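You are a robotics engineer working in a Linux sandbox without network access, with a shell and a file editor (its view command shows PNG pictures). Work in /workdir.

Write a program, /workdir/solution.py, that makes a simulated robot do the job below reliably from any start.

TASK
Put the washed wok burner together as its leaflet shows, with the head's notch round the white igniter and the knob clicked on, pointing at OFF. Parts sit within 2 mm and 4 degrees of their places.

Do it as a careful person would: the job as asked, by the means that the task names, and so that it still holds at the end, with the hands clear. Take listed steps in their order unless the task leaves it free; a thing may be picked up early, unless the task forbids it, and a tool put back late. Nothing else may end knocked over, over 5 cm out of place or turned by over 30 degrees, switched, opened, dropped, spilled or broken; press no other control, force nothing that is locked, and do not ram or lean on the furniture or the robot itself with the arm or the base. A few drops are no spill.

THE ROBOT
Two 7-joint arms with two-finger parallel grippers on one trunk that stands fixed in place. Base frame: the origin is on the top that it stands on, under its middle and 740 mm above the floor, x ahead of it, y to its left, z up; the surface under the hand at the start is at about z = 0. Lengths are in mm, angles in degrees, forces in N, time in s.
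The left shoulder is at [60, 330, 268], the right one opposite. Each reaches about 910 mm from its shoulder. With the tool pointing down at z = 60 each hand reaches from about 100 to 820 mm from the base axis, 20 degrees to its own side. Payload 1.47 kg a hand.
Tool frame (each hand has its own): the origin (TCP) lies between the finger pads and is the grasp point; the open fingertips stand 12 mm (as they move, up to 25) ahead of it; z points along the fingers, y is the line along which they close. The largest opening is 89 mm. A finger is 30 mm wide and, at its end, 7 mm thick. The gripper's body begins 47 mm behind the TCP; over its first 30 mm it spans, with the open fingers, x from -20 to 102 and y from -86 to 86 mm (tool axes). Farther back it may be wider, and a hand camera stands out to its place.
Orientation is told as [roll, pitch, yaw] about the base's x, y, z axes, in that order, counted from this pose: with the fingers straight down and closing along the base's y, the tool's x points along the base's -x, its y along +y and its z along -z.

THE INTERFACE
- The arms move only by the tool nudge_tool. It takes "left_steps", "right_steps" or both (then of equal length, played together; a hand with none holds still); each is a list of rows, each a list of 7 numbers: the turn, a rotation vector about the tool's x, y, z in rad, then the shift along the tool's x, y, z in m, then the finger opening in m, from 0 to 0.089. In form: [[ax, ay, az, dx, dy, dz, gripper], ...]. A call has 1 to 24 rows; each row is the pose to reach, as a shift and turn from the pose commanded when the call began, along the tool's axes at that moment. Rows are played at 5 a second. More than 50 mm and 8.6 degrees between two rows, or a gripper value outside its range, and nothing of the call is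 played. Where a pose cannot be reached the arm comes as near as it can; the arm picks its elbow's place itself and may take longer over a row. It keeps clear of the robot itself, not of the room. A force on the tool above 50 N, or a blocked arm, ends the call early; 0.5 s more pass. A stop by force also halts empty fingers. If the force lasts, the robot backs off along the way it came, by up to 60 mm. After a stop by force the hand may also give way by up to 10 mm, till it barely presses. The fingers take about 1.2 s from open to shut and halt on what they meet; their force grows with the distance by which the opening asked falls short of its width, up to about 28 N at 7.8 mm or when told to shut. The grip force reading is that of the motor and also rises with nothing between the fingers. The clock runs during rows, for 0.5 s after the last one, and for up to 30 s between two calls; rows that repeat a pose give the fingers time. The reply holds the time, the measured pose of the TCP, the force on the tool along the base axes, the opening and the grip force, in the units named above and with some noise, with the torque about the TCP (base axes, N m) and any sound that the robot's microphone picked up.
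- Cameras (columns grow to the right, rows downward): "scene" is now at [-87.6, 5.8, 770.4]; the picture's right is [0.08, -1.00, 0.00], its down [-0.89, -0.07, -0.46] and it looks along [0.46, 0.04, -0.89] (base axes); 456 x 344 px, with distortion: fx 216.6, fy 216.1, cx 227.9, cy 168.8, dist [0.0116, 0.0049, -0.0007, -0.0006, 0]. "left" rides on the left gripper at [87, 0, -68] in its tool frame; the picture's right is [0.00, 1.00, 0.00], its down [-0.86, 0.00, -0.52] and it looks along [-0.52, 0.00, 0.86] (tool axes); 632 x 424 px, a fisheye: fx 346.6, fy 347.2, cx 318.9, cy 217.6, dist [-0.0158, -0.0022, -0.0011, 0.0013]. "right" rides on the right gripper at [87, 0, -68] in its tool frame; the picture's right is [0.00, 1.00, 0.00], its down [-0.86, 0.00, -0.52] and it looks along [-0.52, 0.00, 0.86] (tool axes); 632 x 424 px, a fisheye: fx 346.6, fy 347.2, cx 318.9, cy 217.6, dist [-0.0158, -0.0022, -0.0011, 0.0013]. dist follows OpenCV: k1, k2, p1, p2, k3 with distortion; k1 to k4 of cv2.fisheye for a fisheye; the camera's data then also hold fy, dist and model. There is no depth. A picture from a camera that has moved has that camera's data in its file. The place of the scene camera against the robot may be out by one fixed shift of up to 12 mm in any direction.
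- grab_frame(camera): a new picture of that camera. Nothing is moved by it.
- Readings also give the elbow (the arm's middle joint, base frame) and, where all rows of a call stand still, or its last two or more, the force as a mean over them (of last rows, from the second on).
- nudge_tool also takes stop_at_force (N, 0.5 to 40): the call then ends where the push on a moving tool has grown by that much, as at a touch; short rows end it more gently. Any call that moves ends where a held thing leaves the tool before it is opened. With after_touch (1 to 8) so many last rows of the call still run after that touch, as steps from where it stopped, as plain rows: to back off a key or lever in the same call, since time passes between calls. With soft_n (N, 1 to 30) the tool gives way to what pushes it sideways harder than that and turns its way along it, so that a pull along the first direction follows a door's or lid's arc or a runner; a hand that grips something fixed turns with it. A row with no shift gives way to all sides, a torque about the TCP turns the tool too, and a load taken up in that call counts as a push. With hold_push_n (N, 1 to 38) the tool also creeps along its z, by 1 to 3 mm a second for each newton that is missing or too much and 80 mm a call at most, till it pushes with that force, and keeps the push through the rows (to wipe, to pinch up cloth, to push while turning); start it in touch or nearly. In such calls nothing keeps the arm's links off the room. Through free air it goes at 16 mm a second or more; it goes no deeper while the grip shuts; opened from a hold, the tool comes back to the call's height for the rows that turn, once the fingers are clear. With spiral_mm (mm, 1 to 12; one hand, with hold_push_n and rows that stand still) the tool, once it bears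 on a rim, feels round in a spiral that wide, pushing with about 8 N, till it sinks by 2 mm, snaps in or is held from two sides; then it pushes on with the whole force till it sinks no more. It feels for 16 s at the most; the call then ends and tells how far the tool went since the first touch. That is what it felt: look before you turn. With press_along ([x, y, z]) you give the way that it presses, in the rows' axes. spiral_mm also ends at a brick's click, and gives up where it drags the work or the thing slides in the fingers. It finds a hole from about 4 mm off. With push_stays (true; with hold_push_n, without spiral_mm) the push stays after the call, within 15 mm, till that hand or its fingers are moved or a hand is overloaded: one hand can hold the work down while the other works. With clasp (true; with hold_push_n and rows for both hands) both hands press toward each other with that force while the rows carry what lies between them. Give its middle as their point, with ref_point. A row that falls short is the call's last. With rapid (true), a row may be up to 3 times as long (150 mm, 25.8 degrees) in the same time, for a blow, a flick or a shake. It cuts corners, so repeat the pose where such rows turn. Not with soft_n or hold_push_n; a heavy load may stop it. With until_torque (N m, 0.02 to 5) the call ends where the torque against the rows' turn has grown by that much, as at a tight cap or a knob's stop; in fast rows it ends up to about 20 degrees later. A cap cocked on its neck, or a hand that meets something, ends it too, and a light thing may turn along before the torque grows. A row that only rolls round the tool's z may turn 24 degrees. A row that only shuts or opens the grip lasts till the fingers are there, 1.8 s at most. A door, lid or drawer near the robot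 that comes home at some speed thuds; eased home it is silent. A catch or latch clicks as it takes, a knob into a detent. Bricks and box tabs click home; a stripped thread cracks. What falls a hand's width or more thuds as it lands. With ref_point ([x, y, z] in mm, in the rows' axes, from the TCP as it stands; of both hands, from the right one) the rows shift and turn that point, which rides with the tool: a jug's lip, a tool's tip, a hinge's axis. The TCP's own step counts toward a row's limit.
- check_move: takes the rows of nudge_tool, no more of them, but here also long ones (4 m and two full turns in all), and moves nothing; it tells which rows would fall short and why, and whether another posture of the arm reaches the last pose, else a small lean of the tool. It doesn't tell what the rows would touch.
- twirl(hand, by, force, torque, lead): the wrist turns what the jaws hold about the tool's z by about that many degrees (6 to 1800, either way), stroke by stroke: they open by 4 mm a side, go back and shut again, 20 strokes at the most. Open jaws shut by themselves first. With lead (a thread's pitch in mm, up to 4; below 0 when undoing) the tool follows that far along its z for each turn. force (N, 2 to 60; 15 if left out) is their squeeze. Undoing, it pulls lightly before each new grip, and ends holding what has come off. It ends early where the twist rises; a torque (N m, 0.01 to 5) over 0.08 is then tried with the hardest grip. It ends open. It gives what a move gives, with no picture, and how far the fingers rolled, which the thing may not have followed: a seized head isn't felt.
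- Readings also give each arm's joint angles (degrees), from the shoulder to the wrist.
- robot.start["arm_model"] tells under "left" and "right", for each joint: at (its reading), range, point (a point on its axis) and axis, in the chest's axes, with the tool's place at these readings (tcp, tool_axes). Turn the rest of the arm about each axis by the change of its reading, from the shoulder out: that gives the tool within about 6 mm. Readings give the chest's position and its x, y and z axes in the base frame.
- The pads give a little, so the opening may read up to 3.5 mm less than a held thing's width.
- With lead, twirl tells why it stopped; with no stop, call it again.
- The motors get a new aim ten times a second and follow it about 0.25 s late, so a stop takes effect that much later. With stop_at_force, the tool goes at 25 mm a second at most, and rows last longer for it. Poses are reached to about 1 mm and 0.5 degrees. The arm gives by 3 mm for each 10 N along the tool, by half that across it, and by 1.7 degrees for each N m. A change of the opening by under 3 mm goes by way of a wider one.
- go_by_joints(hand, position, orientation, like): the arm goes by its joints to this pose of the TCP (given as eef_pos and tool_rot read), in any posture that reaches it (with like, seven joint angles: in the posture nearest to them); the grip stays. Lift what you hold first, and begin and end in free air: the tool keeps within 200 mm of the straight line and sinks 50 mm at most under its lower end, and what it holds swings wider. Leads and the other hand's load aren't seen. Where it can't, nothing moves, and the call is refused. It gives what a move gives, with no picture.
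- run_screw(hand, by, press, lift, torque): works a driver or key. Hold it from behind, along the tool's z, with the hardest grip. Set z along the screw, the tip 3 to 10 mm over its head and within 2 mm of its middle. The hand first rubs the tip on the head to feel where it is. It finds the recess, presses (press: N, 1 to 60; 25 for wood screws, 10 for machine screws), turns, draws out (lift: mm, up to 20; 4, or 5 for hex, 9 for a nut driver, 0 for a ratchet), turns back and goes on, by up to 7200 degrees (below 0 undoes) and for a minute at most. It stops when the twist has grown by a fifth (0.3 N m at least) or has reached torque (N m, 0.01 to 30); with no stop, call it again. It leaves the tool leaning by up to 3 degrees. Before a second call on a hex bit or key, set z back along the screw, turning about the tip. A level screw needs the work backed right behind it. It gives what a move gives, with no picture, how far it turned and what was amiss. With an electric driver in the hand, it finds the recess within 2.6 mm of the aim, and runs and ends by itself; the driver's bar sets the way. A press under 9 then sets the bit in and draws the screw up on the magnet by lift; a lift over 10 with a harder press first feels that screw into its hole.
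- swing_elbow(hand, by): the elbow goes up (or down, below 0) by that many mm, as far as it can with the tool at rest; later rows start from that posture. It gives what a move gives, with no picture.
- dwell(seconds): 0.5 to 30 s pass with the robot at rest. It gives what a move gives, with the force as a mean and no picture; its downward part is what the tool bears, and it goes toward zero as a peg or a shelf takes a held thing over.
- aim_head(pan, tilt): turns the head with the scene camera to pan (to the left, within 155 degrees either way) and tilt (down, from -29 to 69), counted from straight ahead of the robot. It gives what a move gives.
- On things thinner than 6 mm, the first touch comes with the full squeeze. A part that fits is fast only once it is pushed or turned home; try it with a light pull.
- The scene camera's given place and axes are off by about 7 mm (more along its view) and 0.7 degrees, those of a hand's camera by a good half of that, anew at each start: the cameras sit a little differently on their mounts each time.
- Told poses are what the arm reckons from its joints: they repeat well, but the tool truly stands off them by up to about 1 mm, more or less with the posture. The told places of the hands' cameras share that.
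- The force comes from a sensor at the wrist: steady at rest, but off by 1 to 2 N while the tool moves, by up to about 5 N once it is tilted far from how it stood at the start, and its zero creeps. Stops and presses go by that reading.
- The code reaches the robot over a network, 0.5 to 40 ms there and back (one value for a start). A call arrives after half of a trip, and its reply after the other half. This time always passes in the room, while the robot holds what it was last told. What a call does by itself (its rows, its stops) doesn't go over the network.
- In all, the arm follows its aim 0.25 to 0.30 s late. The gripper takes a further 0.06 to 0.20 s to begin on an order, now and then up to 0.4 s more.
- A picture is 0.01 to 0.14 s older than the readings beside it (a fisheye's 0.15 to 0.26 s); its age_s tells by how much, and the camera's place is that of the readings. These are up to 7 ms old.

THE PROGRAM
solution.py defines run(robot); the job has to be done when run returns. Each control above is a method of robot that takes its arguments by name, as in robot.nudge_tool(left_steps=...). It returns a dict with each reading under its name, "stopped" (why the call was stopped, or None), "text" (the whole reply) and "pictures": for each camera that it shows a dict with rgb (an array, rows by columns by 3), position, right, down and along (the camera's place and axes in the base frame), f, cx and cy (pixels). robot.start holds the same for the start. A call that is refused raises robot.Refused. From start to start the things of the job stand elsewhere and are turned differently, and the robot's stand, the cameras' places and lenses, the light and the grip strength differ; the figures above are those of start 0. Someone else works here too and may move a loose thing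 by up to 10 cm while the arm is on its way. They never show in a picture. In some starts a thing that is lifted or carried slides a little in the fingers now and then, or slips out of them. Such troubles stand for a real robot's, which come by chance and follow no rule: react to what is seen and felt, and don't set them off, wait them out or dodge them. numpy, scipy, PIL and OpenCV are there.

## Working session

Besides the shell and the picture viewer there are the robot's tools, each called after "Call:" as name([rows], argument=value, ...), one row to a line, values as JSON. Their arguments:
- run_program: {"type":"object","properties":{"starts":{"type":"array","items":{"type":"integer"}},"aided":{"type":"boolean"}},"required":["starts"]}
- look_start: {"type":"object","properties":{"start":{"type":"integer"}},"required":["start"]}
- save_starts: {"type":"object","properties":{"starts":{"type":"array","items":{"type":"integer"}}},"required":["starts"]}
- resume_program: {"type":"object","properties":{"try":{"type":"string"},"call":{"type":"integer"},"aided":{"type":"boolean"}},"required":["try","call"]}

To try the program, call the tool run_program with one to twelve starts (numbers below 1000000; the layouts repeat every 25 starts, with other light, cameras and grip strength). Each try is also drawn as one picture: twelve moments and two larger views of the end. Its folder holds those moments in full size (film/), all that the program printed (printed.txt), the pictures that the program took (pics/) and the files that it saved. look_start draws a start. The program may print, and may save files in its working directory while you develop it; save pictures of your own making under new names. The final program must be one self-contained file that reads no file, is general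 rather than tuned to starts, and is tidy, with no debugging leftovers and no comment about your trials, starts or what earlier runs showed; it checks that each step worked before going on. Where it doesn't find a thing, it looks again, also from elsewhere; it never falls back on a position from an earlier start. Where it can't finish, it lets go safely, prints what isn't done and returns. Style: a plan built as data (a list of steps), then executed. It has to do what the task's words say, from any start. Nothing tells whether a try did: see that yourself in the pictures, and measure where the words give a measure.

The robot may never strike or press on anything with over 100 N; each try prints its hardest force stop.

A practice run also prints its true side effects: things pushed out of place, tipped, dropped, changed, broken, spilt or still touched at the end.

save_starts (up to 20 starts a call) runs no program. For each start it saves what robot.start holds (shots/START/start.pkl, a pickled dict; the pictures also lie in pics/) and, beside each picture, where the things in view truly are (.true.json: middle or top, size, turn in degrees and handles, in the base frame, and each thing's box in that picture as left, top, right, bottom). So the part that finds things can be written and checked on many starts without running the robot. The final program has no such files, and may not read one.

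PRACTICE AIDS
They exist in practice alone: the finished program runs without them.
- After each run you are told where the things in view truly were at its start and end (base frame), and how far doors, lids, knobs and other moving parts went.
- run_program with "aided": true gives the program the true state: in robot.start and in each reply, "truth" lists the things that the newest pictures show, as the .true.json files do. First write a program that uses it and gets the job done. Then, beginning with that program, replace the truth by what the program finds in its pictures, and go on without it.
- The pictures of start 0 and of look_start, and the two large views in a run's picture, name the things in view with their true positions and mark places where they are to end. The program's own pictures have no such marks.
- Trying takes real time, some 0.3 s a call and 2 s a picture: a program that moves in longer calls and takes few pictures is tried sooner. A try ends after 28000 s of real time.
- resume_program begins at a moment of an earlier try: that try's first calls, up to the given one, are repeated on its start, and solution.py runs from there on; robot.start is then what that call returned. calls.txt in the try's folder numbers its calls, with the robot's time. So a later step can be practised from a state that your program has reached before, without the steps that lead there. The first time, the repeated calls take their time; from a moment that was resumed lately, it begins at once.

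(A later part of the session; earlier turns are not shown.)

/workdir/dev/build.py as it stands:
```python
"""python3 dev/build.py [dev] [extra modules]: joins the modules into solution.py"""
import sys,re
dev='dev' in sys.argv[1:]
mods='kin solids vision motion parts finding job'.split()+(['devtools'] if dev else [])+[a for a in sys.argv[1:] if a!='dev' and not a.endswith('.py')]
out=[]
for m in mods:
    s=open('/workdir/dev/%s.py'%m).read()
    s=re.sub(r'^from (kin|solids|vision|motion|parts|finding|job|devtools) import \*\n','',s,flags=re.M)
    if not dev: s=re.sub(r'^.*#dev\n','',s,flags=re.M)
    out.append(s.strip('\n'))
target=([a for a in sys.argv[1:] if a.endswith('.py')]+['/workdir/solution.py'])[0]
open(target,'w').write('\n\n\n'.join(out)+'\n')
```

```bash
cd /workdir; cat dev/motion.py dev/kin.py
```

```text
from vision import *
# ---------------------------------------------------------------- moving

OPEN = 89.0
CLUTTER_HEIGHT = 64.0
CAMERA = pose(np.array([[0, 1, 0], [-0.8563, 0, -0.5165], [-0.5165, 0, 0.8563]]).T, (87, 0, -68))


class Trouble(Exception):
    """A step did not work out."""


class Lost(Trouble):
    """A part is nowhere to be seen."""


def finger_reach(width):
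    """How far the fingertips stand ahead of the TCP at this opening."""
    return np.sqrt(55.0 ** 2 - (width / 2 - 9) ** 2) - 30.0


def hand_balls(width):
    """Balls that enclose the gripper, in the tool frame: x, y, z, radius."""
    tip, half = finger_reach(width), width / 2
    fingers = [(x, side * (half + r), tip - back, r) for side in (-1, 1) for x in (-11.5, 0, 11.5)
               for back, r in ((3.5, 3.5), (11, 4), (21, 5), (33, 6))]
    knuckles = [(0, side * (half + out), tip - back, 17) for side in (-1, 1) for out, back in ((15, 52), (26, 66))]
    palm = [(0, y, z, 40) for y in (-25, 25) for z in (-88, -125)] + [(82, 0, -72, 26), (50, 0, -84, 30)]
    return np.array(fingers + knuckles + palm, float)


def hand_gap(things, tool, widths):
    """The least distance of the gripper, at any of these openings, from the table and from some things."""
    corners = [(x, side * (width / 2 + out), finger_reach(width), 0) for width in widths
               for x in (-15, -7.5, 0, 7.5, 15) for side in (-1, 1) for out in (0, 3.5, 7)]
    balls = np.concatenate([corners] + [hand_balls(width) for width in widths])
    centres = apply(tool, balls[:, :3])
    near = [thing.gap(centres) for thing in things if distance(thing.frame, tool) < 280]
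    return (np.min([centres[:, 2]] + near, 0) - balls[:, 3]).min()


def hand_shape(width):
    """What the fingers hide from the hand's camera."""
    tip, half = finger_reach(width), width / 2
    return Shape([box(-x, x, half - inner, half + outer, tip - back, tip - front, HIDDEN, turn(2, angle))
                  for angle in (0, 180) for x, inner, outer, back, front in ((16.5, 1.5, 10, 40, -1.5), (20, 1.5, 42, 90, 36))])


def gap_to_rod(points, a, b, radius):
    a, way = np.asarray(a, float), np.subtract(b, a)
    share = np.clip((points - a) @ way / (way @ way), 0, 1)
    return np.linalg.norm(points - a - share[..., None] * way, axis=-1) - radius


def camera_at(target, yaw, slant, reach, raised=8.0):
    """The tool pose whose camera sees a target from this far, slanting by so much from straight above."""
    rot = spin(2, yaw) @ spin(1, 31 - raised - slant) @ TOOL_DOWN
    sight = spin(2, yaw) @ spin(1, -slant) @ -UP
    return pose(rot, np.asarray(target) - reach * sight - rot @ CAMERA[:3, 3])


def alike(a, b, mm, degrees):
    return np.linalg.norm(to_twist(inverse(a) @ b) / doubt(mm, degrees)) < 1


class Room:
    """What the arms have to keep clear of: the walls, whatever lies on the table, and what stands taller."""

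    def __init__(self):
        self.left_wall, self.back_wall = 510.0, 720.0
        self.tall = {}

    def gap(self, points, low):
        """Distance of points from the room; with low, from the bare table instead of what may lie on it."""
        walls = np.minimum(self.left_wall - points[..., 1], self.back_wall - points[..., 0])
        return np.min([points[..., 2] - ~low * CLUTTER_HEIGHT, walls] + [t.gap(points) for t in self.tall.values()], 0)


class Hand:
    """One arm with its gripper and camera."""

    def __init__(self, rig, side):
        self.rig, self.side = rig, side
        self.chain = Chain(side, rig.robot.start)
        self.mount = np.eye(4)          # the camera's error of place
        self.aim = self.tool            # the pose last commanded
        self.last_choice = self.tool    # the hold last planned, which the next plan keeps to if nothing speaks against it
        self.barred = []                # poses that the robot found no way to
        self.order = OPEN
        self.take(None)
        self.rest, self.parked = None, False

    def reading(self, name):
        return np.array(self.rig.reply[f'{self.side}_{name}'], float)

    @property
    def tool(self):
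        rot = Rotation.from_euler('xyz', self.reading('tool_rot'), degrees=True).as_matrix()
        return pose(rot @ TOOL_DOWN, self.reading('eef_pos'))

    @property
    def joints(self):
        return self.reading('joint angles')

    @property
    def width(self):
        return float(self.reading('grip_width'))

    @property
    def other(self):
        return self.rig.hands['left' if self.side == 'right' else 'right']

    def take(self, part, frame=None):
        """Notes what the hand holds: the part, its frame in the tool's, and balls round its underside."""
        self.part, self.held, self.load = part, frame, np.zeros((0, 4))
        if part:
            rim = spin(2, np.arange(0, 360, 30))[:, :, 0] * part.radius
            self.load, self.grasp = np.c_[apply(frame, rim + UP * 2), np.full(len(rim), 2)], self.width

    def has_load(self):
        return self.width > max(self.grasp - 6, self.grasp / 2)

    def check_load(self):
        if self.part and not self.has_load():
            raise Trouble('it slipped out of the fingers')

    @property
    def pinch(self):
        """The frame between the fingertips, about which a held part tips."""
        return self.tool @ shift(z=finger_reach(self.width) - 4)

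    def bearing(self, point):
        """The tool's yaw at which the last joint is in the middle of its range over a point."""
        x, y = np.asarray(point)[:2] - self.chain.shoulder[:2]
        return 180 + np.degrees(np.arctan2(y, x))

    def stretch(self, tool):
        """A cost for reaching far."""
        return (np.linalg.norm(tool[:3, 3] - self.chain.shoulder) / 600) ** 4

    def balls(self, joints, width=None):
        """Centres and radii of the balls round the arm, the gripper and its load."""
        frames = self.chain.frames(joints)
        own = np.r_[hand_balls(self.width if width is None else width), self.load]
        rot, pos = frames[-1]
        ends = np.einsum('nij,bj->nbi', rot, own[:, :3]) + pos[:, None]
        return np.concatenate([self.chain.balls(frames), ends], 1), np.r_[LINK_BALLS[:, 4], own[:, 3]]

    def clearance(self, joints, width, working, others):
        """For each posture, its least distance from the room, itself and the other arm in the posture given.

        A working hand may be down among the things.
        """
        centres, radii = self.balls(joints, width)
        links = np.r_[LINK_BALLS[:, 0], np.full(len(radii) - len(LINK_BALLS), 7)]
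        gaps = self.rig.room.gap(centres, working & (links == 7))
        if working:
            gaps[:, links == 7] = self.rig.room.left_wall - centres[:, links == 7, 1] + 6
        gaps = np.minimum(gaps, gap_to_rod(centres, (10, 0, 0), (-40, 0, 700), 35))
        for hand in self.rig.hands.values():
            column = gap_to_rod(centres, hand.chain.shoulder * (1, 1, 0), hand.chain.shoulder, 60)
            gaps = np.minimum(gaps, np.where((links > 3) | (hand is not self), column, np.inf))
        inner, outer = links < 3, links > 3
        folded = np.linalg.norm(centres[:, outer, None] - centres[:, None, inner], axis=-1) - radii[inner]
        gaps[:, outer] = np.minimum(gaps[:, outer], folded.min(-1) - 5)
        if others is not None:
            places, sizes = self.other.balls(others, OPEN)
            apart = np.linalg.norm(centres[:, :, None] - places[0, sizes > 10], axis=-1) - sizes[sizes > 10]
            gaps = np.minimum(gaps, apart.min(-1) - 10)
        return (gaps - radii).min(1)

    def best_posture(self, tool, width=None, working=False, need=12.0):
        """The most relaxed clear posture for a tool pose and its strain, or None and infinity."""
        found = self.chain.postures(tool, 4.0)
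        found = found[(abs(found[:, [0, 2, 4, 6]]) < (135, 110, 100, 164)).all(1)]
        strain = ((found[:, [2, 4]] / 45) ** 2).sum(1) + (found[:, 6] / 150) ** 4
        strain += (np.maximum(0, 14 - self.chain.margin(found)) / 7) ** 2 + (np.maximum(0, 22 - abs(found[:, 5])) / 10) ** 2
        found, strain = found[np.argsort(strain)[:12]], np.sort(strain)[:12]
        if not len(found) or any(alike(tool, other, 25, 15) for other in self.barred):
            return None, np.inf
        clear = self.clearance(found, width, working, self.other.rest)
        strain = np.where(clear > need, strain + (np.maximum(0, 35 - clear) / 20) ** 2, np.inf)
        return (found[strain.argmin()], strain.min()) if np.isfinite(strain.min()) else (None, np.inf)

    def passable(self, a, b, lean):
        """Whether the straight way between two postures keeps clear and leans the tool no more than allowed."""
        share = np.linspace(0, 1, int(abs(b - a).max() / 3) + 3)[:, None]
        way = a + share * (b - a)
        if -self.chain.frames(way)[-1][0][:, 2, 2].max() < np.cos(np.radians(lean)):
            return False
        clear = self.clearance(way, self.width, False, self.other.joints)
        return bool((clear >= np.minimum(15, np.interp(share[:, 0], (0, 1), clear[[0, -1]]) - 5)).all())

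    def route(self, goal, direct):
        """Postures that lead to a goal through free air; none if there is no way."""
        start, rng = self.joints, np.random.default_rng(self.rig.calls)
        ends = [self.chain.tool(start), self.chain.tool(goal)]
        lean = max(tilt_of(ends[0]), tilt_of(ends[1])) + (15 if len(self.load) else 35)
        if direct and self.passable(start, goal, lean):
            return [goal]
        first, last = [], []
        for tries in range(240):
            share, scatter = rng.random(), 12 + tries / 2
            tool = self.chain.tool(start + share * (goal - start))
            place = (ends[0] + share * (ends[1] - ends[0]))[:3, 3] + scatter * (rng.normal(0, 1, 3) + UP)
            stop, _ = self.best_posture(pose(spin(2, yaw_of(tool @ pose(TOOL_DOWN))) @ TOOL_DOWN, place), need=20)
            if stop is not None:
                joins = self.passable(start, stop, lean), self.passable(stop, goal, lean)
                if all(joins):
                    return [stop, goal]
                first, last = first + [stop] * joins[0], last + [stop] * joins[1]
        return next(([a, b, goal] for a, b in product(first[:12], last[:12]) if self.passable(a, b, lean)), [])

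    def follow(self, route):
        """Goes through some postures in short legs; tells whether the robot took them all."""
        for stop in route:
            start = self.joints
            legs = int(np.ceil(abs((stop - start) * (1, 1, 1, 1, 1, 1, 0.4)).max() / 55))
            for leg in range(1, legs + 1):
                joints = start + (stop - start) * leg / legs
                tool = self.chain.tool(joints)
                angles = Rotation.from_matrix(tool[:3, :3] @ TOOL_DOWN).as_euler('xyz', degrees=True)
                try:
                    stopped = self.rig.call('go_by_joints', hand=self.side, position=tool[:3, 3].tolist(),
                                            orientation=angles.tolist(), like=joints.tolist())
                except self.rig.robot.Refused:
                    return False
                self.aim, self.parked = self.tool if stopped else tool, False
                self.check_load()
                if stopped:
                    raise Trouble(f'the {self.side} arm stopped on its way: {stopped}')
        return bool(route)

    def travel(self, goal):
        """Goes to a posture through free air."""
        if goal is None:
            raise Trouble(f'the {self.side} arm does not reach')
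        for direct in (True, False, True):
            if self.follow(self.route(goal, direct)):
                return
            if not direct:
                self.move(shift(*40 * (unit(self.chain.tool(self.rest)[:3, 3] - self.aim[:3, 3]) + UP)) @ self.aim)
        self.barred.append(self.chain.tool(goal))
        raise Trouble(f'the {self.side} arm finds no way')

    def park(self):
        """Goes up and out of the other arm's way."""
        if not self.parked:
            self.travel(self.rest)
            self.parked = True

    def play(self, twists, **options):
        rows = [[*map(float, t[3:]), *map(float, t[:3] / 1000), self.order / 1000] for t in twists]
        try:
            return self.rig.call('nudge_tool', **{f'{self.side}_steps': rows}, **options)
        except self.rig.robot.Refused as refusal:
            raise Trouble(f'a move was refused: {refusal}') from None

    def move(self, target, step=20.0, **options):
        """Goes straight to a tool pose; gives the reason if it was stopped."""
        twist = to_twist(inverse(self.aim) @ target)
        count = int(np.clip(np.ceil(max(np.linalg.norm(twist[:3]) / step, np.degrees(np.linalg.norm(twist[3:])) / 4)), 1, 24))
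        stopped = self.play([twist * k / count for k in range(1, count + 1)], **options)
        gone = apply(inverse(self.aim), self.tool[:3, 3]) @ twist[:3] / (twist[:3] @ twist[:3] + 1e-6)
        self.aim = self.aim @ from_twist(twist * (np.clip(gone, 0, 1) if stopped else 1))
        if distance(self.aim, self.tool) > 12:
            self.aim = self.tool
        self.check_load()
        return stopped

    def rise(self, height):
        """Goes straight up till the fingertips and the load are at least this high."""
        lowest = min(apply(self.tool, b[:3])[2] - b[3] for b in np.r_[hand_balls(self.width), self.load])
        if lowest < height:
            self.move(shift(z=height - lowest) @ self.aim, step=12)

    def press(self, force, **options):
        """Pushes straight down with a force."""
        self.play([np.zeros(6)] * 4, hold_push_n=force, press_along=(-self.tool[2, :3]).tolist(), **options)
        self.aim = self.tool

    def grip(self, width):
        self.order = float(np.clip(width, 0, OPEN))
        self.play([np.zeros(6)] * 2)

    def look(self):
        self.rig.call('dwell', seconds=0.5)
        view = View(self.rig.robot.grab_frame(camera=self.side)['pictures'][self.side], self.mount)
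        view.hand = [Thing(hand_shape(self.width), self.tool)]
        return view


class Rig:
    """The robot, its latest readings and what is known of the room."""

    def __init__(self, robot):
        self.robot, self.reply, self.calls, self.room = robot, robot.start, 0, Room()
        self.hands = {side: Hand(self, side) for side in ('left', 'right')}
        for hand in self.hands.values():
            hand.rest = hand.best_posture(pose(spin(2, 180) @ TOOL_DOWN, hand.chain.shoulder + (270, 0, 200)))[0]

    def call(self, control, **arguments):
        """Works a control and keeps its readings; gives the reason if it was stopped."""
        self.calls += 1
        self.reply = getattr(self.robot, control)(**arguments)
        return self.reply['stopped']
import heapq
from contextlib import suppress
from itertools import product

import cv2
import numpy as np
from scipy import ndimage
from scipy.optimize import least_squares
from scipy.spatial.transform import Rotation

# ---------------------------------------------------------------- poses

UP = np.array([0.0, 0.0, 1.0])
TOOL_DOWN = np.diag([-1.0, 1.0, -1.0])


def pose(rot=np.eye(3), pos=(0, 0, 0)):
    out = np.eye(4)
    out[:3, :3], out[:3, 3] = rot, pos
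    return out


def shift(x=0.0, y=0.0, z=0.0):
    return pose(pos=(x, y, z))


def spin(axis, degrees):
    """Rotation matrices about one axis (0, 1, 2 for x, y, z), for any array of angles."""
    angle = np.radians(degrees)
    i, j = (axis + 1) % 3, (axis + 2) % 3
    out = np.zeros(np.shape(angle) + (3, 3))
    out[..., axis, axis] = 1
    out[..., i, i] = out[..., j, j] = np.cos(angle)
    out[..., j, i], out[..., i, j] = np.sin(angle), -np.sin(angle)
    return out


def turn(axis, degrees):
    return pose(spin(axis, degrees))


def inverse(frame):
    return pose(frame[:3, :3].T, -frame[:3, :3].T @ frame[:3, 3])


def apply(frame, points):
    return np.asarray(points, float) @ frame[:3, :3].T + frame[:3, 3]


def from_twist(twist):
    return pose(Rotation.from_rotvec(twist[3:]).as_matrix(), twist[:3])


def to_twist(frame):
    return np.r_[frame[:3, 3], Rotation.from_matrix(frame[:3, :3]).as_rotvec()]


def unit(vectors):
    return vectors / (np.linalg.norm(vectors, axis=-1, keepdims=True) + 1e-12)


def wrap(degrees, period=360.0):
    return (degrees + period / 2) % period - period / 2


def yaw_of(frame):
    return np.degrees(np.arctan2(frame[1, 0] - frame[0, 1], frame[0, 0] + frame[1, 1]))


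def tilt_of(frame):
    return np.degrees(np.arccos(np.clip(abs(frame[2, 2]), 0, 1)))


def distance(a, b):
    return np.linalg.norm(a[:3, 3] - b[:3, 3])


# ---------------------------------------------------------------- the arm's geometry

JOINT_AXES = (2, 1, 2, 1, 2, 1, 2)
LINKS = np.array([[0, 0, 0], [0, 0, 0], [52.5, 0, 293], [-77.5, 0, 342.5],
                  [0, 0, 0], [-76, 0, 97], [0, 0, 149.8]])
FLANGE_TO_TOOL = np.diag([-1.0, -1.0, 1.0])
JOINT_SIGNS = {'left': np.array([-1, 1, -1, 1, -1, 1, -1]), 'right': np.ones(7)}
# Balls that enclose the links: link, x, y, z, radius.
LINK_BALLS = np.array(
    [[1, 0, y, z, 52] for y in (-40, 40) for z in (0, 70)] + [[2, 0, 0, z, 50] for z in (140, 210)]
    + [[3, x, y, z, 50] for y in (-45, 45) for x, z in ((0, 0), (-55, 30))]
    + [[3, -77.5, 0, z, 45] for z in (70, 120, 170, 220)]
    + [[4, 0, y, z, r] for y in (-42, 42) for z, r in ((0, 44), (-60, 30))]
    + [[5, -76, 0, z, 44] for z in (0, 45, 90)] + [[5, -35, 0, 0, 42]], float)


class Chain:
    """Forward and inverse kinematics of one arm."""

    def __init__(self, side, start):
        model = start['arm_model'][side]
        self.shoulder = np.add(model['point'][0], start['chest position'])
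        self.low, self.high = np.array(model['range'], float).T
        self.signs = JOINT_SIGNS[side]

    def frames(self, joints):
        joints = np.atleast_2d(joints) * self.signs
        rot, pos, out = np.eye(3), np.tile(self.shoulder, (len(joints), 1)), []
        for i, axis in enumerate(JOINT_AXES):
            rot = rot @ spin(axis, joints[:, i])
            out.append((rot, pos))
            pos = pos + rot @ LINKS[i]
        return out + [(rot @ FLANGE_TO_TOOL, pos)]

    def tool(self, joints):
        rot, pos = self.frames(joints)[-1]
        return pose(rot[0], pos[0])

    def balls(self, frames):
        return np.stack([frames[int(b[0])][0] @ b[1:4] + frames[int(b[0])][1] for b in LINK_BALLS], 1)

    def margin(self, joints):
        return np.minimum(joints - self.low, self.high - joints).min(-1)

    def postures(self, tool, step=5.0):
        """All postures that reach a tool pose, with the last joint swept in steps."""
        q7 = np.arange(self.low[6], self.high[6], step)
        r6 = tool[:3, :3] @ FLANGE_TO_TOOL @ spin(2, -q7)
        wrist = tool[:3, 3] - self.shoulder - r6 @ (LINKS[5] + LINKS[6])
        upper, fore = np.linalg.norm(LINKS[2:4], axis=1)
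        bend = ((wrist ** 2).sum(1) - upper ** 2 - fore ** 2) / (2 * upper * fore)
        straight = np.degrees(np.arccos(unit(LINKS[2]) @ unit(LINKS[3])))
        q4 = straight + np.degrees(np.arccos(np.clip(bend, -1, 1)))
        v = spin(1, -q4) @ LINKS[2] + LINKS[3]
        u = np.einsum('nji,nj->ni', r6, wrist)
        sine = -u[:, 1] / v[:, 0]
        solvable = (abs(bend) < 0.985) & (abs(sine) < 1)
        first = np.degrees(np.arcsin(np.clip(sine, -1, 1)))
        out = []
        for q5 in (first, 180 - first):
            q6 = np.degrees(np.arctan2(v[:, 0] * np.cos(np.radians(q5)), v[:, 2]) - np.arctan2(u[:, 0], u[:, 2]))
            r3 = r6 @ spin(1, -q6) @ spin(2, -q5) @ spin(1, -q4)
            for s in (1, -1):
                q1 = np.degrees(np.arctan2(s * r3[:, 1, 2], s * r3[:, 0, 2]))
                q2 = s * np.degrees(np.arccos(np.clip(r3[:, 2, 2], -1, 1)))
                q3 = np.degrees(np.arctan2(s * r3[:, 2, 1], -s * r3[:, 2, 0]))
                out.append(np.stack([q1, q2, q3, q4, wrap(q5), wrap(q6), q7], 1)[solvable] * self.signs)
        out = np.concatenate(out)
        return out[self.margin(out) > 2]
```

```bash
cd /workdir; cat dev/solids.py dev/vision.py; cat dev/show.py /tmp/tc.py /tmp/two.py
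```

```text
from kin import *
# ---------------------------------------------------------------- solids

TABLE, STEEL, IRON, BRASS, RED, WHITE, HIDDEN = range(7)


class Solid:
    """An upright prism (outline: convex corners, anticlockwise) or drum (outline: a radius), less cuts right through it."""

    def __init__(self, outline, low, high, stuff=HIDDEN, frame=np.eye(4), cuts=()):
        self.low, self.high, self.stuff, self.frame, self.cuts = low, high, stuff, frame, cuts
        self.back = inverse(frame)
        self.radius, self.corners = (outline, None) if np.isscalar(outline) else (None, np.array(outline, float))
        self.normals, self.offsets = np.array([UP, -UP]), np.array([high, -low], float)
        if self.corners is not None:
            sides = np.roll(self.corners, -1, 0) - self.corners
            normals = unit(np.c_[sides[:, 1], -sides[:, 0], np.zeros(len(sides))])
            self.normals = np.r_[self.normals, normals]
            self.offsets = np.r_[self.offsets, (normals[:, :2] * self.corners).sum(1)]

    def gap(self, points, first_face=0):
        """Distance of points from the solid, below zero inside."""
        p = apply(self.back, points)
        parts = p @ self.normals[first_face:].T - self.offsets[first_face:]
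        if self.radius is not None:
            parts = np.concatenate([parts, np.hypot(p[..., :1], p[..., 1:2]) - self.radius], -1)
        out = np.minimum(parts.max(-1), 0) + np.linalg.norm(np.maximum(parts, 0), axis=-1)
        for cut in self.cuts:
            out = np.maximum(out, -cut.gap(p, 2))
        return out

    def span(self, origin, rays):
        """Where rays enter and leave the uncut solid, and whether they enter by its top."""
        o, d = apply(self.back, origin), rays @ self.frame[:3, :3]
        slope = d @ self.normals.T + 1e-12
        t = (self.offsets - self.normals @ o) / slope
        entries = np.where(slope < 0, t, -np.inf)
        near, far = entries.max(1), np.where(slope > 0, t, np.inf).min(1)
        top = (self.normals @ self.frame[2, :3])[entries.argmax(1)] > 0.5
        if self.radius is not None:
            a, b = (d[:, :2] ** 2).sum(1) + 1e-12, d[:, :2] @ o[:2]
            square = b * b - a * (o[:2] @ o[:2] - self.radius ** 2)
            root = np.sqrt(np.maximum(square, 0))
            top &= near > (-b - root) / a
            near, far = np.maximum(near, (-b - root) / a), np.minimum(far, (-b + root) / a)
            far[square <= 0] = -np.inf
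        return near, far, top

    def cast(self, origin, rays):
        near, far, top = self.span(origin, rays)
        cuts = [cut.span(apply(self.back, origin), rays @ self.frame[:3, :3]) for cut in self.cuts]
        for enter, leave, _ in cuts + cuts[:-1]:
            inside = (near >= enter - 1e-6) & (near < leave)
            near, top = np.where(inside, leave, near), top & ~inside
        return np.where((near < far - 1e-3) & (near > 0), near, np.inf), top

    def edges(self, spacing):
        """Points along all edges, and the edges' directions there."""
        if self.radius is not None:
            count = max(16, int(2 * np.pi * self.radius / spacing))
            rot = spin(2, np.arange(count) * 360 / count)
            found = [(rot[:, :, 0] * self.radius + UP * z, rot[:, :, 1]) for z in (self.low, self.high)]
        else:
            rings = [np.c_[self.corners, np.full(len(self.corners), z)] for z in (self.low, self.high)]
            ends = [pair for ring in rings for pair in zip(ring, np.roll(ring, -1, 0))] + list(zip(*rings))
            found = [line(a, b, spacing) for a, b in ends]
        found += [cut.edges(spacing) for cut in self.cuts]
        points, directions = (np.concatenate(column) for column in zip(*found))
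        return apply(self.frame, points), directions @ self.frame[:3, :3].T

    def contours(self, origin, spacing):
        """The lines where a drum's side turns away from the eye."""
        o = apply(self.back, origin)
        if self.radius is None or np.hypot(*o[:2]) <= self.radius:
            return []
        half = np.degrees(np.arccos(self.radius / np.hypot(*o[:2])))
        feet = spin(2, [half, -half]) @ unit(o * (1, 1, 0)) * self.radius
        return [line(*apply(self.frame, [p + UP * self.low, p + UP * self.high]), spacing) for p in feet]


def line(a, b, spacing):
    count = max(1, int(np.linalg.norm(b - a) / spacing + 0.3))
    return a + np.outer((np.arange(count) + 0.5) / count, b - a), np.tile(unit(b - a), (count, 1))


def box(x0, x1, y0, y1, z0, z1, stuff=HIDDEN, frame=np.eye(4), cuts=()):
    return Solid([(x0, y0), (x1, y0), (x1, y1), (x0, y1)], z0, z1, stuff, frame, cuts)


def tube(inner, outer, low, high, stuff, cuts=()):
    return Solid(outer, low, high, stuff, cuts=[Solid(inner, low, high)] + [Solid(c, low, high) for c in cuts])


class Shape:
    """A rigid set of solids, with the edges that a camera can see on it."""

    def __init__(self, solids, spacing=2.0):
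        self.solids, self.spacing = solids, spacing
        self.size = max(np.linalg.norm(solid.edges(20.0)[0], axis=1).max() for solid in solids) + 12
        shown = [s.edges(spacing) for s in solids if s.stuff != HIDDEN]
        self.points = self.directions = np.zeros((0, 3))
        if shown:
            points, directions = (np.concatenate(column) for column in zip(*shown))
            self.real = self.creased(points, directions)
            self.points, self.directions = points[self.real], directions[self.real]

    def creased(self, points, directions):
        """Which edge points are no mere seam between two flush solids of one stuff."""
        u = unit(np.cross(directions, (0.1, 0.2, 1.0)))
        v = np.cross(directions, u)
        angles = np.radians(np.arange(7, 360, 22.5))[:, None, None]
        ring = points + 0.25 * (np.cos(angles) * u + np.sin(angles) * v)
        stuff = np.zeros(ring.shape[:2], int)
        for solid in self.solids:
            stuff[solid.gap(ring) < 0] = solid.stuff
        filled = (stuff > 0).sum(0)
        mixed = stuff.max(0) != np.where(stuff > 0, stuff, 99).min(0)
        return (filled > 0) & (filled < 16) & ((abs(filled - 8) > 1) | mixed)

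    def keep(self, chosen):
        self.points, self.directions = self.points[chosen], self.directions[chosen]

    def gap(self, points):
        return np.min([solid.gap(points) for solid in self.solids], 0)


class Thing:
    """A shape at a place."""

    def __init__(self, shape, frame):
        self.shape, self.frame = shape, frame

    def gap(self, points):
        return self.shape.gap(apply(inverse(self.frame), points))


def cast(things, origin, rays):
    """Depth, stuff and top-or-side of what each ray meets first."""
    depth, stuff, top = np.full(len(rays), np.inf), np.full(len(rays), TABLE), np.ones(len(rays), bool)
    for thing in things:
        o, d = apply(inverse(thing.frame), origin), rays @ thing.frame[:3, :3]
        close = np.flatnonzero(o @ o - np.minimum(d @ o, 0) ** 2 < thing.shape.size ** 2)
        for solid in thing.shape.solids if len(close) else ():
            t, upper = solid.cast(o, d[close])
            nearer = t < depth[close]
            depth[close[nearer]], stuff[close[nearer]], top[close[nearer]] = t[nearer], solid.stuff, upper[nearer]
    return depth, stuff, top
from solids import *
# ---------------------------------------------------------------- pictures

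# Typical colour of each stuff, on a side face and on a top face.
COLOURS = np.log(10 + np.array([
    [[140, 110, 78], [140, 110, 78]], [[100, 97, 100], [170, 170, 185]], [[24, 23, 25], [44, 43, 47]],
    [[105, 66, 10], [165, 115, 25]], [[100, 25, 26], [130, 36, 40]], [[165, 155, 150], [205, 200, 200]],
    [[25, 25, 25], [25, 25, 25]]], float))
# Log colours to brightness, blueness and greenness; brightness counts least, as the light changes it most.
TINTS = np.array([[0.12, 0.2, 0.08], [-0.5, -0.5, 1.0], [-1.0, 1.0, 0.0]]).T


def ramp(values, none, full):
    return np.clip((values - none) / (full - none), 0, 1).astype(np.float32)


class View:
    """One picture, with its camera's lens and place."""

    def __init__(self, picture, mount=np.eye(4)):
        u, _, v = np.linalg.svd(np.array([picture[k] for k in ('right', 'down', 'along')], float).T)
        self.told = pose(u @ v, picture['position'])
        self.frame = self.told @ mount
        self.focal = np.array([picture['f'], picture.get('fy', picture['f'])])
        self.centre = np.array([picture['cx'], picture['cy']])
        self.dist = np.array(picture.get('dist', np.zeros(5)), float)
        self.fisheye = picture.get('model') == 'fisheye'
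        self.rgb = cv2.GaussianBlur(np.asarray(picture['rgb'], np.float32), (0, 0), 0.6)
        self.hand = []
        self.tints = np.log(10 + self.rgb) @ TINTS.astype(np.float32)
        self.gradients = np.stack(np.gradient(cv2.GaussianBlur(self.tints, (0, 0), 1.2), axis=(1, 0)), 2)

    def project(self, points):
        x, y, z = np.moveaxis(apply(inverse(self.frame), points), -1, 0)
        k = self.dist
        if self.fisheye:
            r = np.hypot(x, y) + 1e-9
            angle = np.arctan2(r, z)
            scale = angle * np.polyval([k[3], k[2], k[1], k[0], 1], angle ** 2) / r
        else:
            z = np.maximum(z, 1e-3)
            scale = np.polyval([k[4], k[1], k[0], 1], (x * x + y * y) / z ** 2) / z
        return np.stack([x * scale, y * scale], -1) * self.focal + self.centre

    def shows(self, pixels, border=4):
        size = np.array(self.rgb.shape[1::-1])
        return ((pixels > border) & (pixels < size - 1 - border)).all(-1)

    def colours(self, pixels):
        pixels = pixels.astype(np.float32)
        return cv2.remap(self.rgb, pixels[..., 0], pixels[..., 1], cv2.INTER_CUBIC, borderMode=cv2.BORDER_REPLICATE)

    def likeness(self, stuff):
        """How much each pixel looks like a stuff, from 0 to 1."""
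        bright, blue, green = np.moveaxis(self.tints * (2.5, 1, 1), -1, 0)
        if stuff == RED:
            return ramp(green, -0.35, -0.6)
        if stuff == BRASS:
            return ramp(blue - green, -0.2, -0.5)
        if stuff == TABLE:
            return ramp(blue + 0.5 * green, -0.22, -0.34) * ramp(green, -0.55, -0.45)
        if stuff == IRON:
            return ramp(blue + 0.5 * green, -0.5, -0.15) * ramp(bright, 4.75, 4.25)
        return ramp(blue + 0.5 * green, -0.45, 0.08) * ramp(bright, 4.0, 4.4)

    def from_above(self, stuff, xs, ys, height, scenery):
        """Maps of a level plane: how much it looks like a stuff, and where it is in sight."""
        points = np.stack(np.broadcast_arrays(xs[:, None], ys, height), -1)
        pixels = self.project(points).astype(np.float32)
        sample = points[1::3, 1::3] - self.frame[:3, 3]
        depth = cast(scenery + self.hand, self.frame[:3, 3], unit(sample).reshape(-1, 3))[0].reshape(sample.shape[:2])
        free = np.float32(depth > np.linalg.norm(sample, axis=-1))
        seen = cv2.resize(free, pixels.shape[1::-1], interpolation=cv2.INTER_NEAREST) * self.shows(pixels, 1)
        return cv2.remap(self.likeness(stuff), pixels, None, cv2.INTER_LINEAR) * seen, seen

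    def slopes(self, points):
        """Change of the pixel for a shift of each point."""
        here = self.project(points)
        return np.stack([self.project(points + 0.01 * axis) - here for axis in np.eye(3)], -1) / 0.01


class Edges:
    """The edge points of a thing that show in a view, with the change of colour expected across each."""

    def __init__(self, view, thing, scenery):
        self.view, self.thing = view, thing
        shape, eye = thing.shape, view.frame[:3, 3]
        local_eye = apply(inverse(thing.frame), eye)
        lines = [c for s in shape.solids if s.stuff != HIDDEN for c in s.contours(local_eye, shape.spacing)]
        local, directions = (np.concatenate(c) for c in zip((shape.points, shape.directions), *lines))
        index = np.flatnonzero(view.shows(view.project(apply(thing.frame, local))))
        points, along = apply(thing.frame, local[index]), directions[index] @ thing.frame[:3, :3].T
        rays, reach = unit(points - eye), np.linalg.norm(points - eye, axis=1)
        across = np.cross(rays, along)
        aside = unit(across) * 1.3 / view.focal[0]
        depth, stuff, top = (c.reshape(3, -1) for c in cast(
            scenery + view.hand, eye, np.concatenate([rays, rays - aside, rays + aside])))
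        expected = COLOURS[stuff, top.astype(int)] @ TINTS
        change = expected[2] - expected[1]
        keep = ((depth[0] > reach - 0.6) & (depth[1:].min(0) < reach + 8) & (depth[1:].min(0) > reach - 8)
                & (stuff != HIDDEN).all(0) & (np.linalg.norm(across, axis=1) > 0.3) & change.any(1))
        self.index = index[keep]
        self.local, self.directions = local[self.index], directions[self.index]
        self.across = unit(across[keep]) @ thing.frame[:3, :3]
        self.change = unit(change[keep])
        self.outline = (stuff[1] != stuff[2])[keep]

    def lay(self):
        """Pixels of the points, with the edges' tangents and normals in the picture."""
        frame = self.thing.frame
        points = apply(frame, self.local)
        slopes = self.view.slopes(points)
        tangent = unit(np.einsum('nij,nj->ni', slopes, self.directions @ frame[:3, :3].T))
        normal = tangent[:, ::-1] * (1, -1)
        normal *= np.sign(np.einsum('ni,nij,nj->n', normal, slopes, self.across @ frame[:3, :3].T))[:, None]
        return self.view.project(points), tangent, normal

    def support(self, shifts):
        """How well the picture bears the edges out after each of these shifts of the thing."""
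        every = slice(None, None, 1 + len(self.local) // 250)
        points, normal = apply(self.thing.frame, self.local[every]), self.lay()[2][every]
        pixels = self.view.project(points + shifts[:, None])
        seen = self.view.shows(pixels, 1)
        column, row = np.moveaxis(np.rint(pixels).astype(int) * seen[..., None], -1, 0)
        change = np.einsum('hnac,nac->hn', self.view.gradients[row, column], normal[:, :, None] * self.change[every, None])
        weight = np.where(self.outline[every], 1, 0.4)
        return (seen * change / (abs(change) + 0.03)) @ weight / weight.sum()

    def match(self, reach):
        """Finds for each point the likeliest picture edge within reach pixels across it."""
        view = self.view
        pixels, tangent, normal = self.lay()
        steps = np.arange(-np.ceil(reach) - 2, np.ceil(reach) + 2.1, 0.5)
        track = pixels[:, None] + steps[:, None] * normal[:, None]
        profile = np.mean([view.colours(track + k * tangent[:, None]) for k in (-1.2, 0, 1.2)], 0)
        rise = np.linalg.norm(profile[:, 4:-2] - profile[:, 2:-4], axis=2)
        tints = np.log(10 + np.maximum(profile, 0)) @ TINTS
        fitting = np.einsum('nsc,nc->ns', tints[:, 7:-1] - tints[:, 1:-7], self.change)
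        before, peak, after = rise[:, :-2], rise[:, 1:-1], rise[:, 2:]
        strength = np.clip(fitting, 0, None) * ((peak >= before) & (peak > after) & (peak > 2.5))
        strength = strength / (strength + 0.15) * peak / (peak + 8)
        best = (strength * np.exp(-(steps[4:-4] / reach) ** 2)).argmax(1)
        pick = (np.arange(len(best)), best)
        nudge = (before[pick] - after[pick]) / np.minimum(before[pick] - 2 * peak[pick] + after[pick], -1e-6)
        self.normal = normal
        self.found = pixels + (steps[4:-4][best] + 0.25 * np.clip(nudge, -1, 1))[:, None] * normal
        self.strength = strength[pick] * view.shows(self.found, 2)
        self.brighter = np.sign((profile[:, 7:-1] - profile[:, 1:-7]).sum(2)[pick])

    def misses(self):
        pixels = self.view.project(apply(self.thing.frame, self.local))
        return ((self.found - pixels) * self.normal).sum(1)

    def rows(self, frame):
        """Change of each point's place across its edge for a twist about a frame's own axes."""
        points = apply(self.thing.frame, self.local)
        push = np.einsum('ni,nij->nj', self.normal, self.view.slopes(points)) @ frame[:3, :3]
        return np.c_[push, np.cross(apply(inverse(frame), points), push)]

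    def tally(self):
        """The weight of the points that the picture bears out, and of all points."""
        weight = np.where(self.outline, 1, 0.3)
        return np.array([weight @ ((self.strength > 0.08) * np.exp(-(self.misses() / 1.2) ** 2)), weight.sum()])


def doubt(mm, degrees):
    """How far a pose may be out: shifts along its three axes, then turns about them."""
    return np.r_[np.broadcast_to(mm, 3), np.radians(np.broadcast_to(degrees, 3))]


WIDE, COARSE, FINE = (18, 14, 11, 9, 7, 5, 4, 3, 2, 1.5, 1.5), (9, 7, 5, 4, 3, 2, 1.5, 1.5), (4, 3, 2, 1.5, 1.5)
SURE, SHAKE = doubt(1e-3, 1e-3), doubt(0.4, 0.1)


def fit(views, groups, scenery=(), reaches=FINE, mount=SURE):
    """Moves things till their edges lie on those of the pictures.

    Each group is a list of things that move as one, with its doubt. Several views may each be out by a slight shake,
    and all by one error of the mount. Gives that error, and for each thing the share of it borne out in each view.
    """
    sigma = np.concatenate([d for _, d in groups] + [SHAKE if len(views) > 1 else SURE] * len(views) + [mount])
    state = np.zeros((len(sigma) // 6, 6))
    everything = [thing for things, _ in groups for thing in things]
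    firsts = {thing: thing.frame for thing in everything}
    cameras = [view.frame for view in views]
    for count, reach in enumerate(reaches):
        if count % 3 == 0:
            found = [(g, v, Edges(view, thing, everything + list(scenery)))
                     for g, (things, _) in enumerate(groups) for thing in things for v, view in enumerate(views)]
            found = [entry for entry in found if len(entry[2].local)]
        normal, right = np.diag(sigma ** -2.0), -state.ravel() / sigma ** 2
        for g, v, edges in found:
            edges.match(reach)
            misses = edges.misses()
            weight = edges.strength * np.where(edges.outline, 1, 0.1 if reach > 3 else 0.5)
            weight = weight / (1 + (misses / (0.35 * reach)) ** 2) ** 2 / (0.5 * reach) ** 2
            rows = np.zeros((len(misses),) + state.shape)
            rows[:, g] = edges.rows(groups[g][0][0].frame)
            rows[:, len(groups) + v] = rows[:, -1] = -edges.rows(edges.view.frame)
            rows = rows.reshape(len(misses), -1)
            normal, right = normal + rows.T @ (rows * weight[:, None]), right + rows.T @ (weight * misses)
        state += np.linalg.solve(normal, right).reshape(state.shape)
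        for (things, _), twist in zip(groups, state):
            motion = firsts[things[0]] @ from_twist(twist) @ inverse(firsts[things[0]])
            for thing in things:
                thing.frame = motion @ firsts[thing]
        for view, camera, twist in zip(views, cameras, state[len(groups):]):
            view.frame = camera @ from_twist(state[-1] + twist)
    shares = {thing: np.zeros(len(views)) for thing in everything}
    for _, v, edges in found:
        borne, total = edges.tally()
        shares[edges.thing][v] = borne / (total + 10)
    for view, camera in zip(views, cameras):
        view.frame = camera
    return from_twist(state[-1]), shares
"""python3 dev/show.py run n n n ... : pictures of a try with the model's edges (green: fitted parts, cyan: held, yellow: loose)"""
import sys,os,pickle
os.system('python3 /workdir/dev/build.py dev /tmp/sol_show.py'); sys.path.insert(0,'/tmp')
import sol_show as S
from sol_show import *
P={f.part.name:f.part for f in FITTINGS}
def load(run,n):
    r=pickle.load(open(f'/workdir/runs/{run}/p{int(n):03d}.pkl','rb')); st=r['state']; side=list(r['pictures'])[0]
    v=View(r['pictures'][side],st['mount']); v.side=side; v.st=st; v.reply=r['reply']; v.truth={t['name']:t for t in r.get('truth') or [] if 'size' in t}
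    v.tool=pose(Rotation.from_euler('xyz',v.reply[side+'_tool_rot'],degrees=True).as_matrix()@TOOL_DOWN,v.reply[side+'_eef_pos'])
    v.hand=[Thing(hand_shape(v.reply[side+'_grip_width']),v.tool)]; v.raw=r['pictures'][side]['rgb']; v.n=n
    v.assembly=[Thing(BODY.shape,st['body'])]+[Thing(P[k].shape,st['body']@f) for k,f in st['fitted'].items()]
    v.loose={P[k]:Thing(P[k].shape,f) for k,f in st['loose'].items()}
    v.part=P.get(st['part']); v.held=v.part and Thing(v.part.shape,v.tool@st['held'])
    return v
def draw(v,groups,scenery=None,sc=1.0):
    im=(255*(v.raw[...,::-1]/255)**0.75).astype(np.uint8); im=cv2.resize(im,None,fx=sc,fy=sc,interpolation=cv2.INTER_CUBIC)
    every=scenery or [t for ts,_ in groups for t in ts]
    for ts,col in groups:
        for t in ts:
            e=Edges(v,t,every)
            for p in np.round((v.project(apply(t.frame,e.local))+.5)*sc-.5).astype(int):
                if 0<=p[1]<im.shape[0] and 0<=p[0]<im.shape[1]: im[p[1],p[0]]=col
    im=np.ascontiguousarray(im[::-1,::-1]); cv2.putText(im,str(v.n),(5,18),0,0.6,(0,255,255),1); return im
def tile(ims,cols=3,out='/tmp/m.png'):
    while len(ims)%cols: ims.append(ims[0]*0)
    cv2.imwrite(out,np.vstack([np.hstack(ims[i:i+cols]) for i in range(0,len(ims),cols)]))
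if __name__=='__main__':
    a=[x for x in sys.argv[2:] if x.isdigit()]; ims=[]
    for n in a:
        v=load(sys.argv[1],n)
        ims.append(draw(v,[] if 'raw' in sys.argv else [(v.assembly,(0,255,0)),([v.held] if v.part else [],(255,255,0)),(list(v.loose.values()),(0,255,255))]))
    tile(ims,min(3,len(ims)))
import sys,glob,time,re
sys.path.insert(0,'/workdir/dev')
from show import *
rng=np.random.default_rng(0)
for run in sys.argv[1:]:
    log=open(f'/workdir/runs/{run}/printed.txt').read()
    body=load(run,25).st['body']; mounts=load(run,25).st['mounts']
    for n,side in re.findall(r'p(\d+)\] calibrated (\w+)',log):
        n=int(n); out=[]
        for k in range(2):
            vs=[load(run,i) for i in range(n-3,n+1)]
            extra=from_twist(rng.normal(0,1,6)*doubt(3,0.3))
            for v in vs: v.told=v.told@extra; v.frame=v.told.copy()
            rough=shift(*rng.normal(0,5,2))@body@turn(2,rng.normal(0,1))
            t=time.time(); m,b,sh=calibrate(vs,rough)
            out.append('%.2f %.1f %.1fs'%(sh,distance(extra@m,mounts[side]),time.time()-t))
        print(run,side,n,TW(mounts[side])[:3],out,flush=True)
import sys
sys.path.insert(0,'/workdir/dev')
from show import *
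ims=[]
for a in sys.argv[1:]:
    run,n=a.split(':'); v=load(run,n)
    ims.append(draw(v,[(v.assembly,(0,255,0)),([v.held] if v.part else [],(255,255,0)),(list(v.loose.values()),(0,255,255))]))
tile(ims,min(3,len(ims)))
```

```bash
cd /workdir; grep -h -E "rough body|calibrated" runs/014_start*/printed.txt | cut -c1-150; ls shots | head -30
```

```text
[6 p1] rough body left 0.71 [343.41  41.29  55.09] -0.09
[19 p5] calibrated left 0.73 [-0.96 -2.32  0.79  0.05 -0.43 -0.07] body [347.89  41.6   55.12] -0.06 0.08
[23 p6] rough body right 0.77 [350.88  40.68  55.11] 0.53
[36 p10] calibrated right 0.73 [-0.96  1.41  1.07  0.23 -0.25  0.38] body [349.07  41.35  55.11] 0.06 0.05
[6 p1] rough body left 0.58 [333.49 -58.53  54.91] -3.68
[19 p5] calibrated left 0.74 [-5.07  0.82 -4.1  -0.21  0.25 -0.29] body [336.16 -55.83  54.92] -3.63 0.04
[24 p6] rough body right 0.14 [368.01 -57.23  55.  ] -3.11
[37 p10] calibrated right 0.15 [-1.73 -6.95  1.09 -0.71 -0.13  0.65] body [367.38 -58.01  55.03] -3.59 0.09
[41 p11] rough body right 0.15 [367.96 -60.52  55.  ] -2.6
[54 p15] calibrated right 0.16 [-0.61 -6.86  1.75 -0.72 -0.2   0.4 ] body [367.45 -58.    55.07] -3.33 0.07
[57 p16] rough body right 0.48 [333.76 -58.08  55.09] -2.63
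[70 p20] calibrated right 0.67 [-2.3  -4.21  4.88 -0.45  0.09  0.18] body [335.8  -56.18  55.09] -3.15 0.11
[6 p1] rough body left 0.74 [340.67 126.44  55.14] 1.0
[19 p5] calibrated left 0.75 [-1.81 -2.23  0.41  0.26 -0.06  0.2 ] body [345.04 125.66  55.13] 0.94 0.09
[24 p6] rough body right 0.48 [338.96 124.14  54.93] 0.79
[37 p10] calibrated right 0.69 [ 5.75 -0.88 -7.17  0.03 -0.24  0.28] body [344.41 125.78  54.96] 0.92 0.12
[6 p1] rough body left 0.77 [336.72 123.59  55.09] -0.91
[19 p5] calibrated left 0.74 [ 1.95  1.21  1.29 -0.48 -0.09 -0.18] body [332.88 124.76  55.07] -0.79 0.07
[25 p6] rough body right 0.48 [337.25 120.73  54.95] -0.11
[38 p10] calibrated right 0.7 [-2.78  0.96 -6.4  -0.24 -0.66  0.55] body [332.26 124.01  54.93] -1.11 0.1
[6 p1] rough body left 0.52 [318.14  33.05  54.9 ] -0.14
[19 p5] calibrated left 0.74 [ 3.89 -0.68 -6.56 -0.28 -0.48  0.31] body [317.24  30.74  54.88] -0.46 0.15
[24 p6] rough body right 0.82 [315.32  29.47  54.94] -0.49
[37 p10] calibrated right 0.73 [ 0.82 -3.56 -1.55  0.   -0.05  0.11] body [317.59  31.45  54.97] -0.59 0.18
[6 p1] rough body left 0.75 [317.2   -3.48  54.93] -0.06
[19 p5] calibrated left 0.72 [ 2.2  -0.51 -1.54 -0.25 -0.39  0.05] body [316.76  -3.25  54.92] -0.35 0.05
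[24 p6] rough body right 0.56 [316.75  -5.29  54.95] 0.08
[37 p10] calibrated right 0.72 [-2.53 -1.53 -5.85 -0.27  0.29  0.25] body [317.12  -3.98  54.93] -0.15 0.09
[5 p1] rough body left 0.66 [309.34  30.79  54.88] 3.32
[18 p5] calibrated left 0.74 [-4.72  1.08 -2.72 -0.22  0.18  0.06] body [311.4   33.89  54.88] 3.27 0.07
[23 p6] rough body right 0.33 [306.65  32.48  54.97] 3.43
[36 p10] calibrated right 0.17 [ 1.17  3.94 -5.14  0.41 -0.51  0.38] body [317.98  38.94  54.96] 2.3 0.04
[40 p11] rough body right 0.37 [307.92  30.16  54.96] 3.43
[53 p15] calibrated right 0.62 [  4.49  -1.98 -11.69  -0.49  -0.32   0.01] body [311.83  33.23  54.9 ] 2.87 0.06
[6 p1] rough body left 0.43 [323.93 184.24  54.94] 3.08
[19 p5] calibrated left 0.77 [ 2.46  4.93 -6.38 -0.42  0.05  0.02] body [318.51 184.27  54.92] 3.25 0.18
[24 p6] rough body right 0.8 [317.45 186.91  54.8 ] 3.18
[37 p10] calibrated right 0.73 [ 3.59  0.19 -0.89 -0.1  -0.33 -0.23] body [318.55 184.82  54.78] 3.31 0.08
[6 p1] rough body left 0.47 [363.26  97.3   54.94] -2.42
[19 p5] calibrated left 0.75 [ 4.93 -2.29 -7.73 -0.37 -0.33  0.13] body [362.91  92.24  54.95] -2.19 0.02
[24 p6] rough body right 0.47 [362.6   95.5   54.96] -0.71
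[37 p10] calibrated right 0.7 [ 1.02  3.33 -7.48 -0.14  0.44 -0.29] body [363.77  91.78  54.92] -0.89 0.04
[6 p1] rough body left 0.72 [294.82 -60.1   54.89] -0.28
[19 p5] calibrated left 0.72 [-0.37 -0.92 -2.43  0.01  0.14  0.01] body [295.38 -61.37  54.9 ] -0.28 0.08
[24 p6] rough body right 0.67 [287.35 -58.26  54.93] -0.81
[37 p10] calibrated right 0.71 [ 5.17 -0.73 -4.68  0.27  0.37 -0.05] body [294.97 -60.77  54.95] -0.59 0.12
[5 p1] rough body left 0.78 [321.68  26.27  54.99] -2.05
[18 p5] calibrated left 0.7 [-2.04  0.88 -0.03 -0.31 -0.2  -0.14] body [322.74  30.62  54.98] -2.01 0.19
[23 p6] rough body right 0.15 [356.29  24.01  55.  ] -1.82
[36 p10] calibrated right 0.13 [ 2.89 -0.66  1.25  0.66 -0.58 -0.3 ] body [344.56  28.57  54.99] -1.37 0.13
[40 p11] rough body right 0.14 [358.23  24.09  55.01] -1.8
[53 p15] calibrated right 0.09 [ 2.26  1.81  2.53  0.31 -0.33  0.55] body [348.72  27.96  54.97] -2.39 0.02
[56 p16] rough body right 0.61 [319.14  24.71  55.08] -2.38
[69 p20] calibrated right 0.72 [-2.26 -3.2   2.13  0.2  -0.18 -0.2 ] body [323.26  29.69  55.08] -1.72 0.08
[5 p1] rough body left 0.6 [366.11 127.52  54.87] 0.79
[18 p5] calibrated left 0.75 [-2.23  4.45 -3.14 -0.18 -0.47 -0.18] body [364.85 133.18  54.85] 0.66 0.12
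[24 p6] rough body right 0.74 [361.01 134.16  54.9 ] 0.47
[37 p10] calibrated right 0.69 [-0.49 -1.57 -2.75 -0.12  0.42 -0.1 ] body [363.53 134.23  54.89] 0.74 0.06
0
1
10
11
12
13
14
15
16
17
18
19
2
3
4
5
6
7
8
9
```

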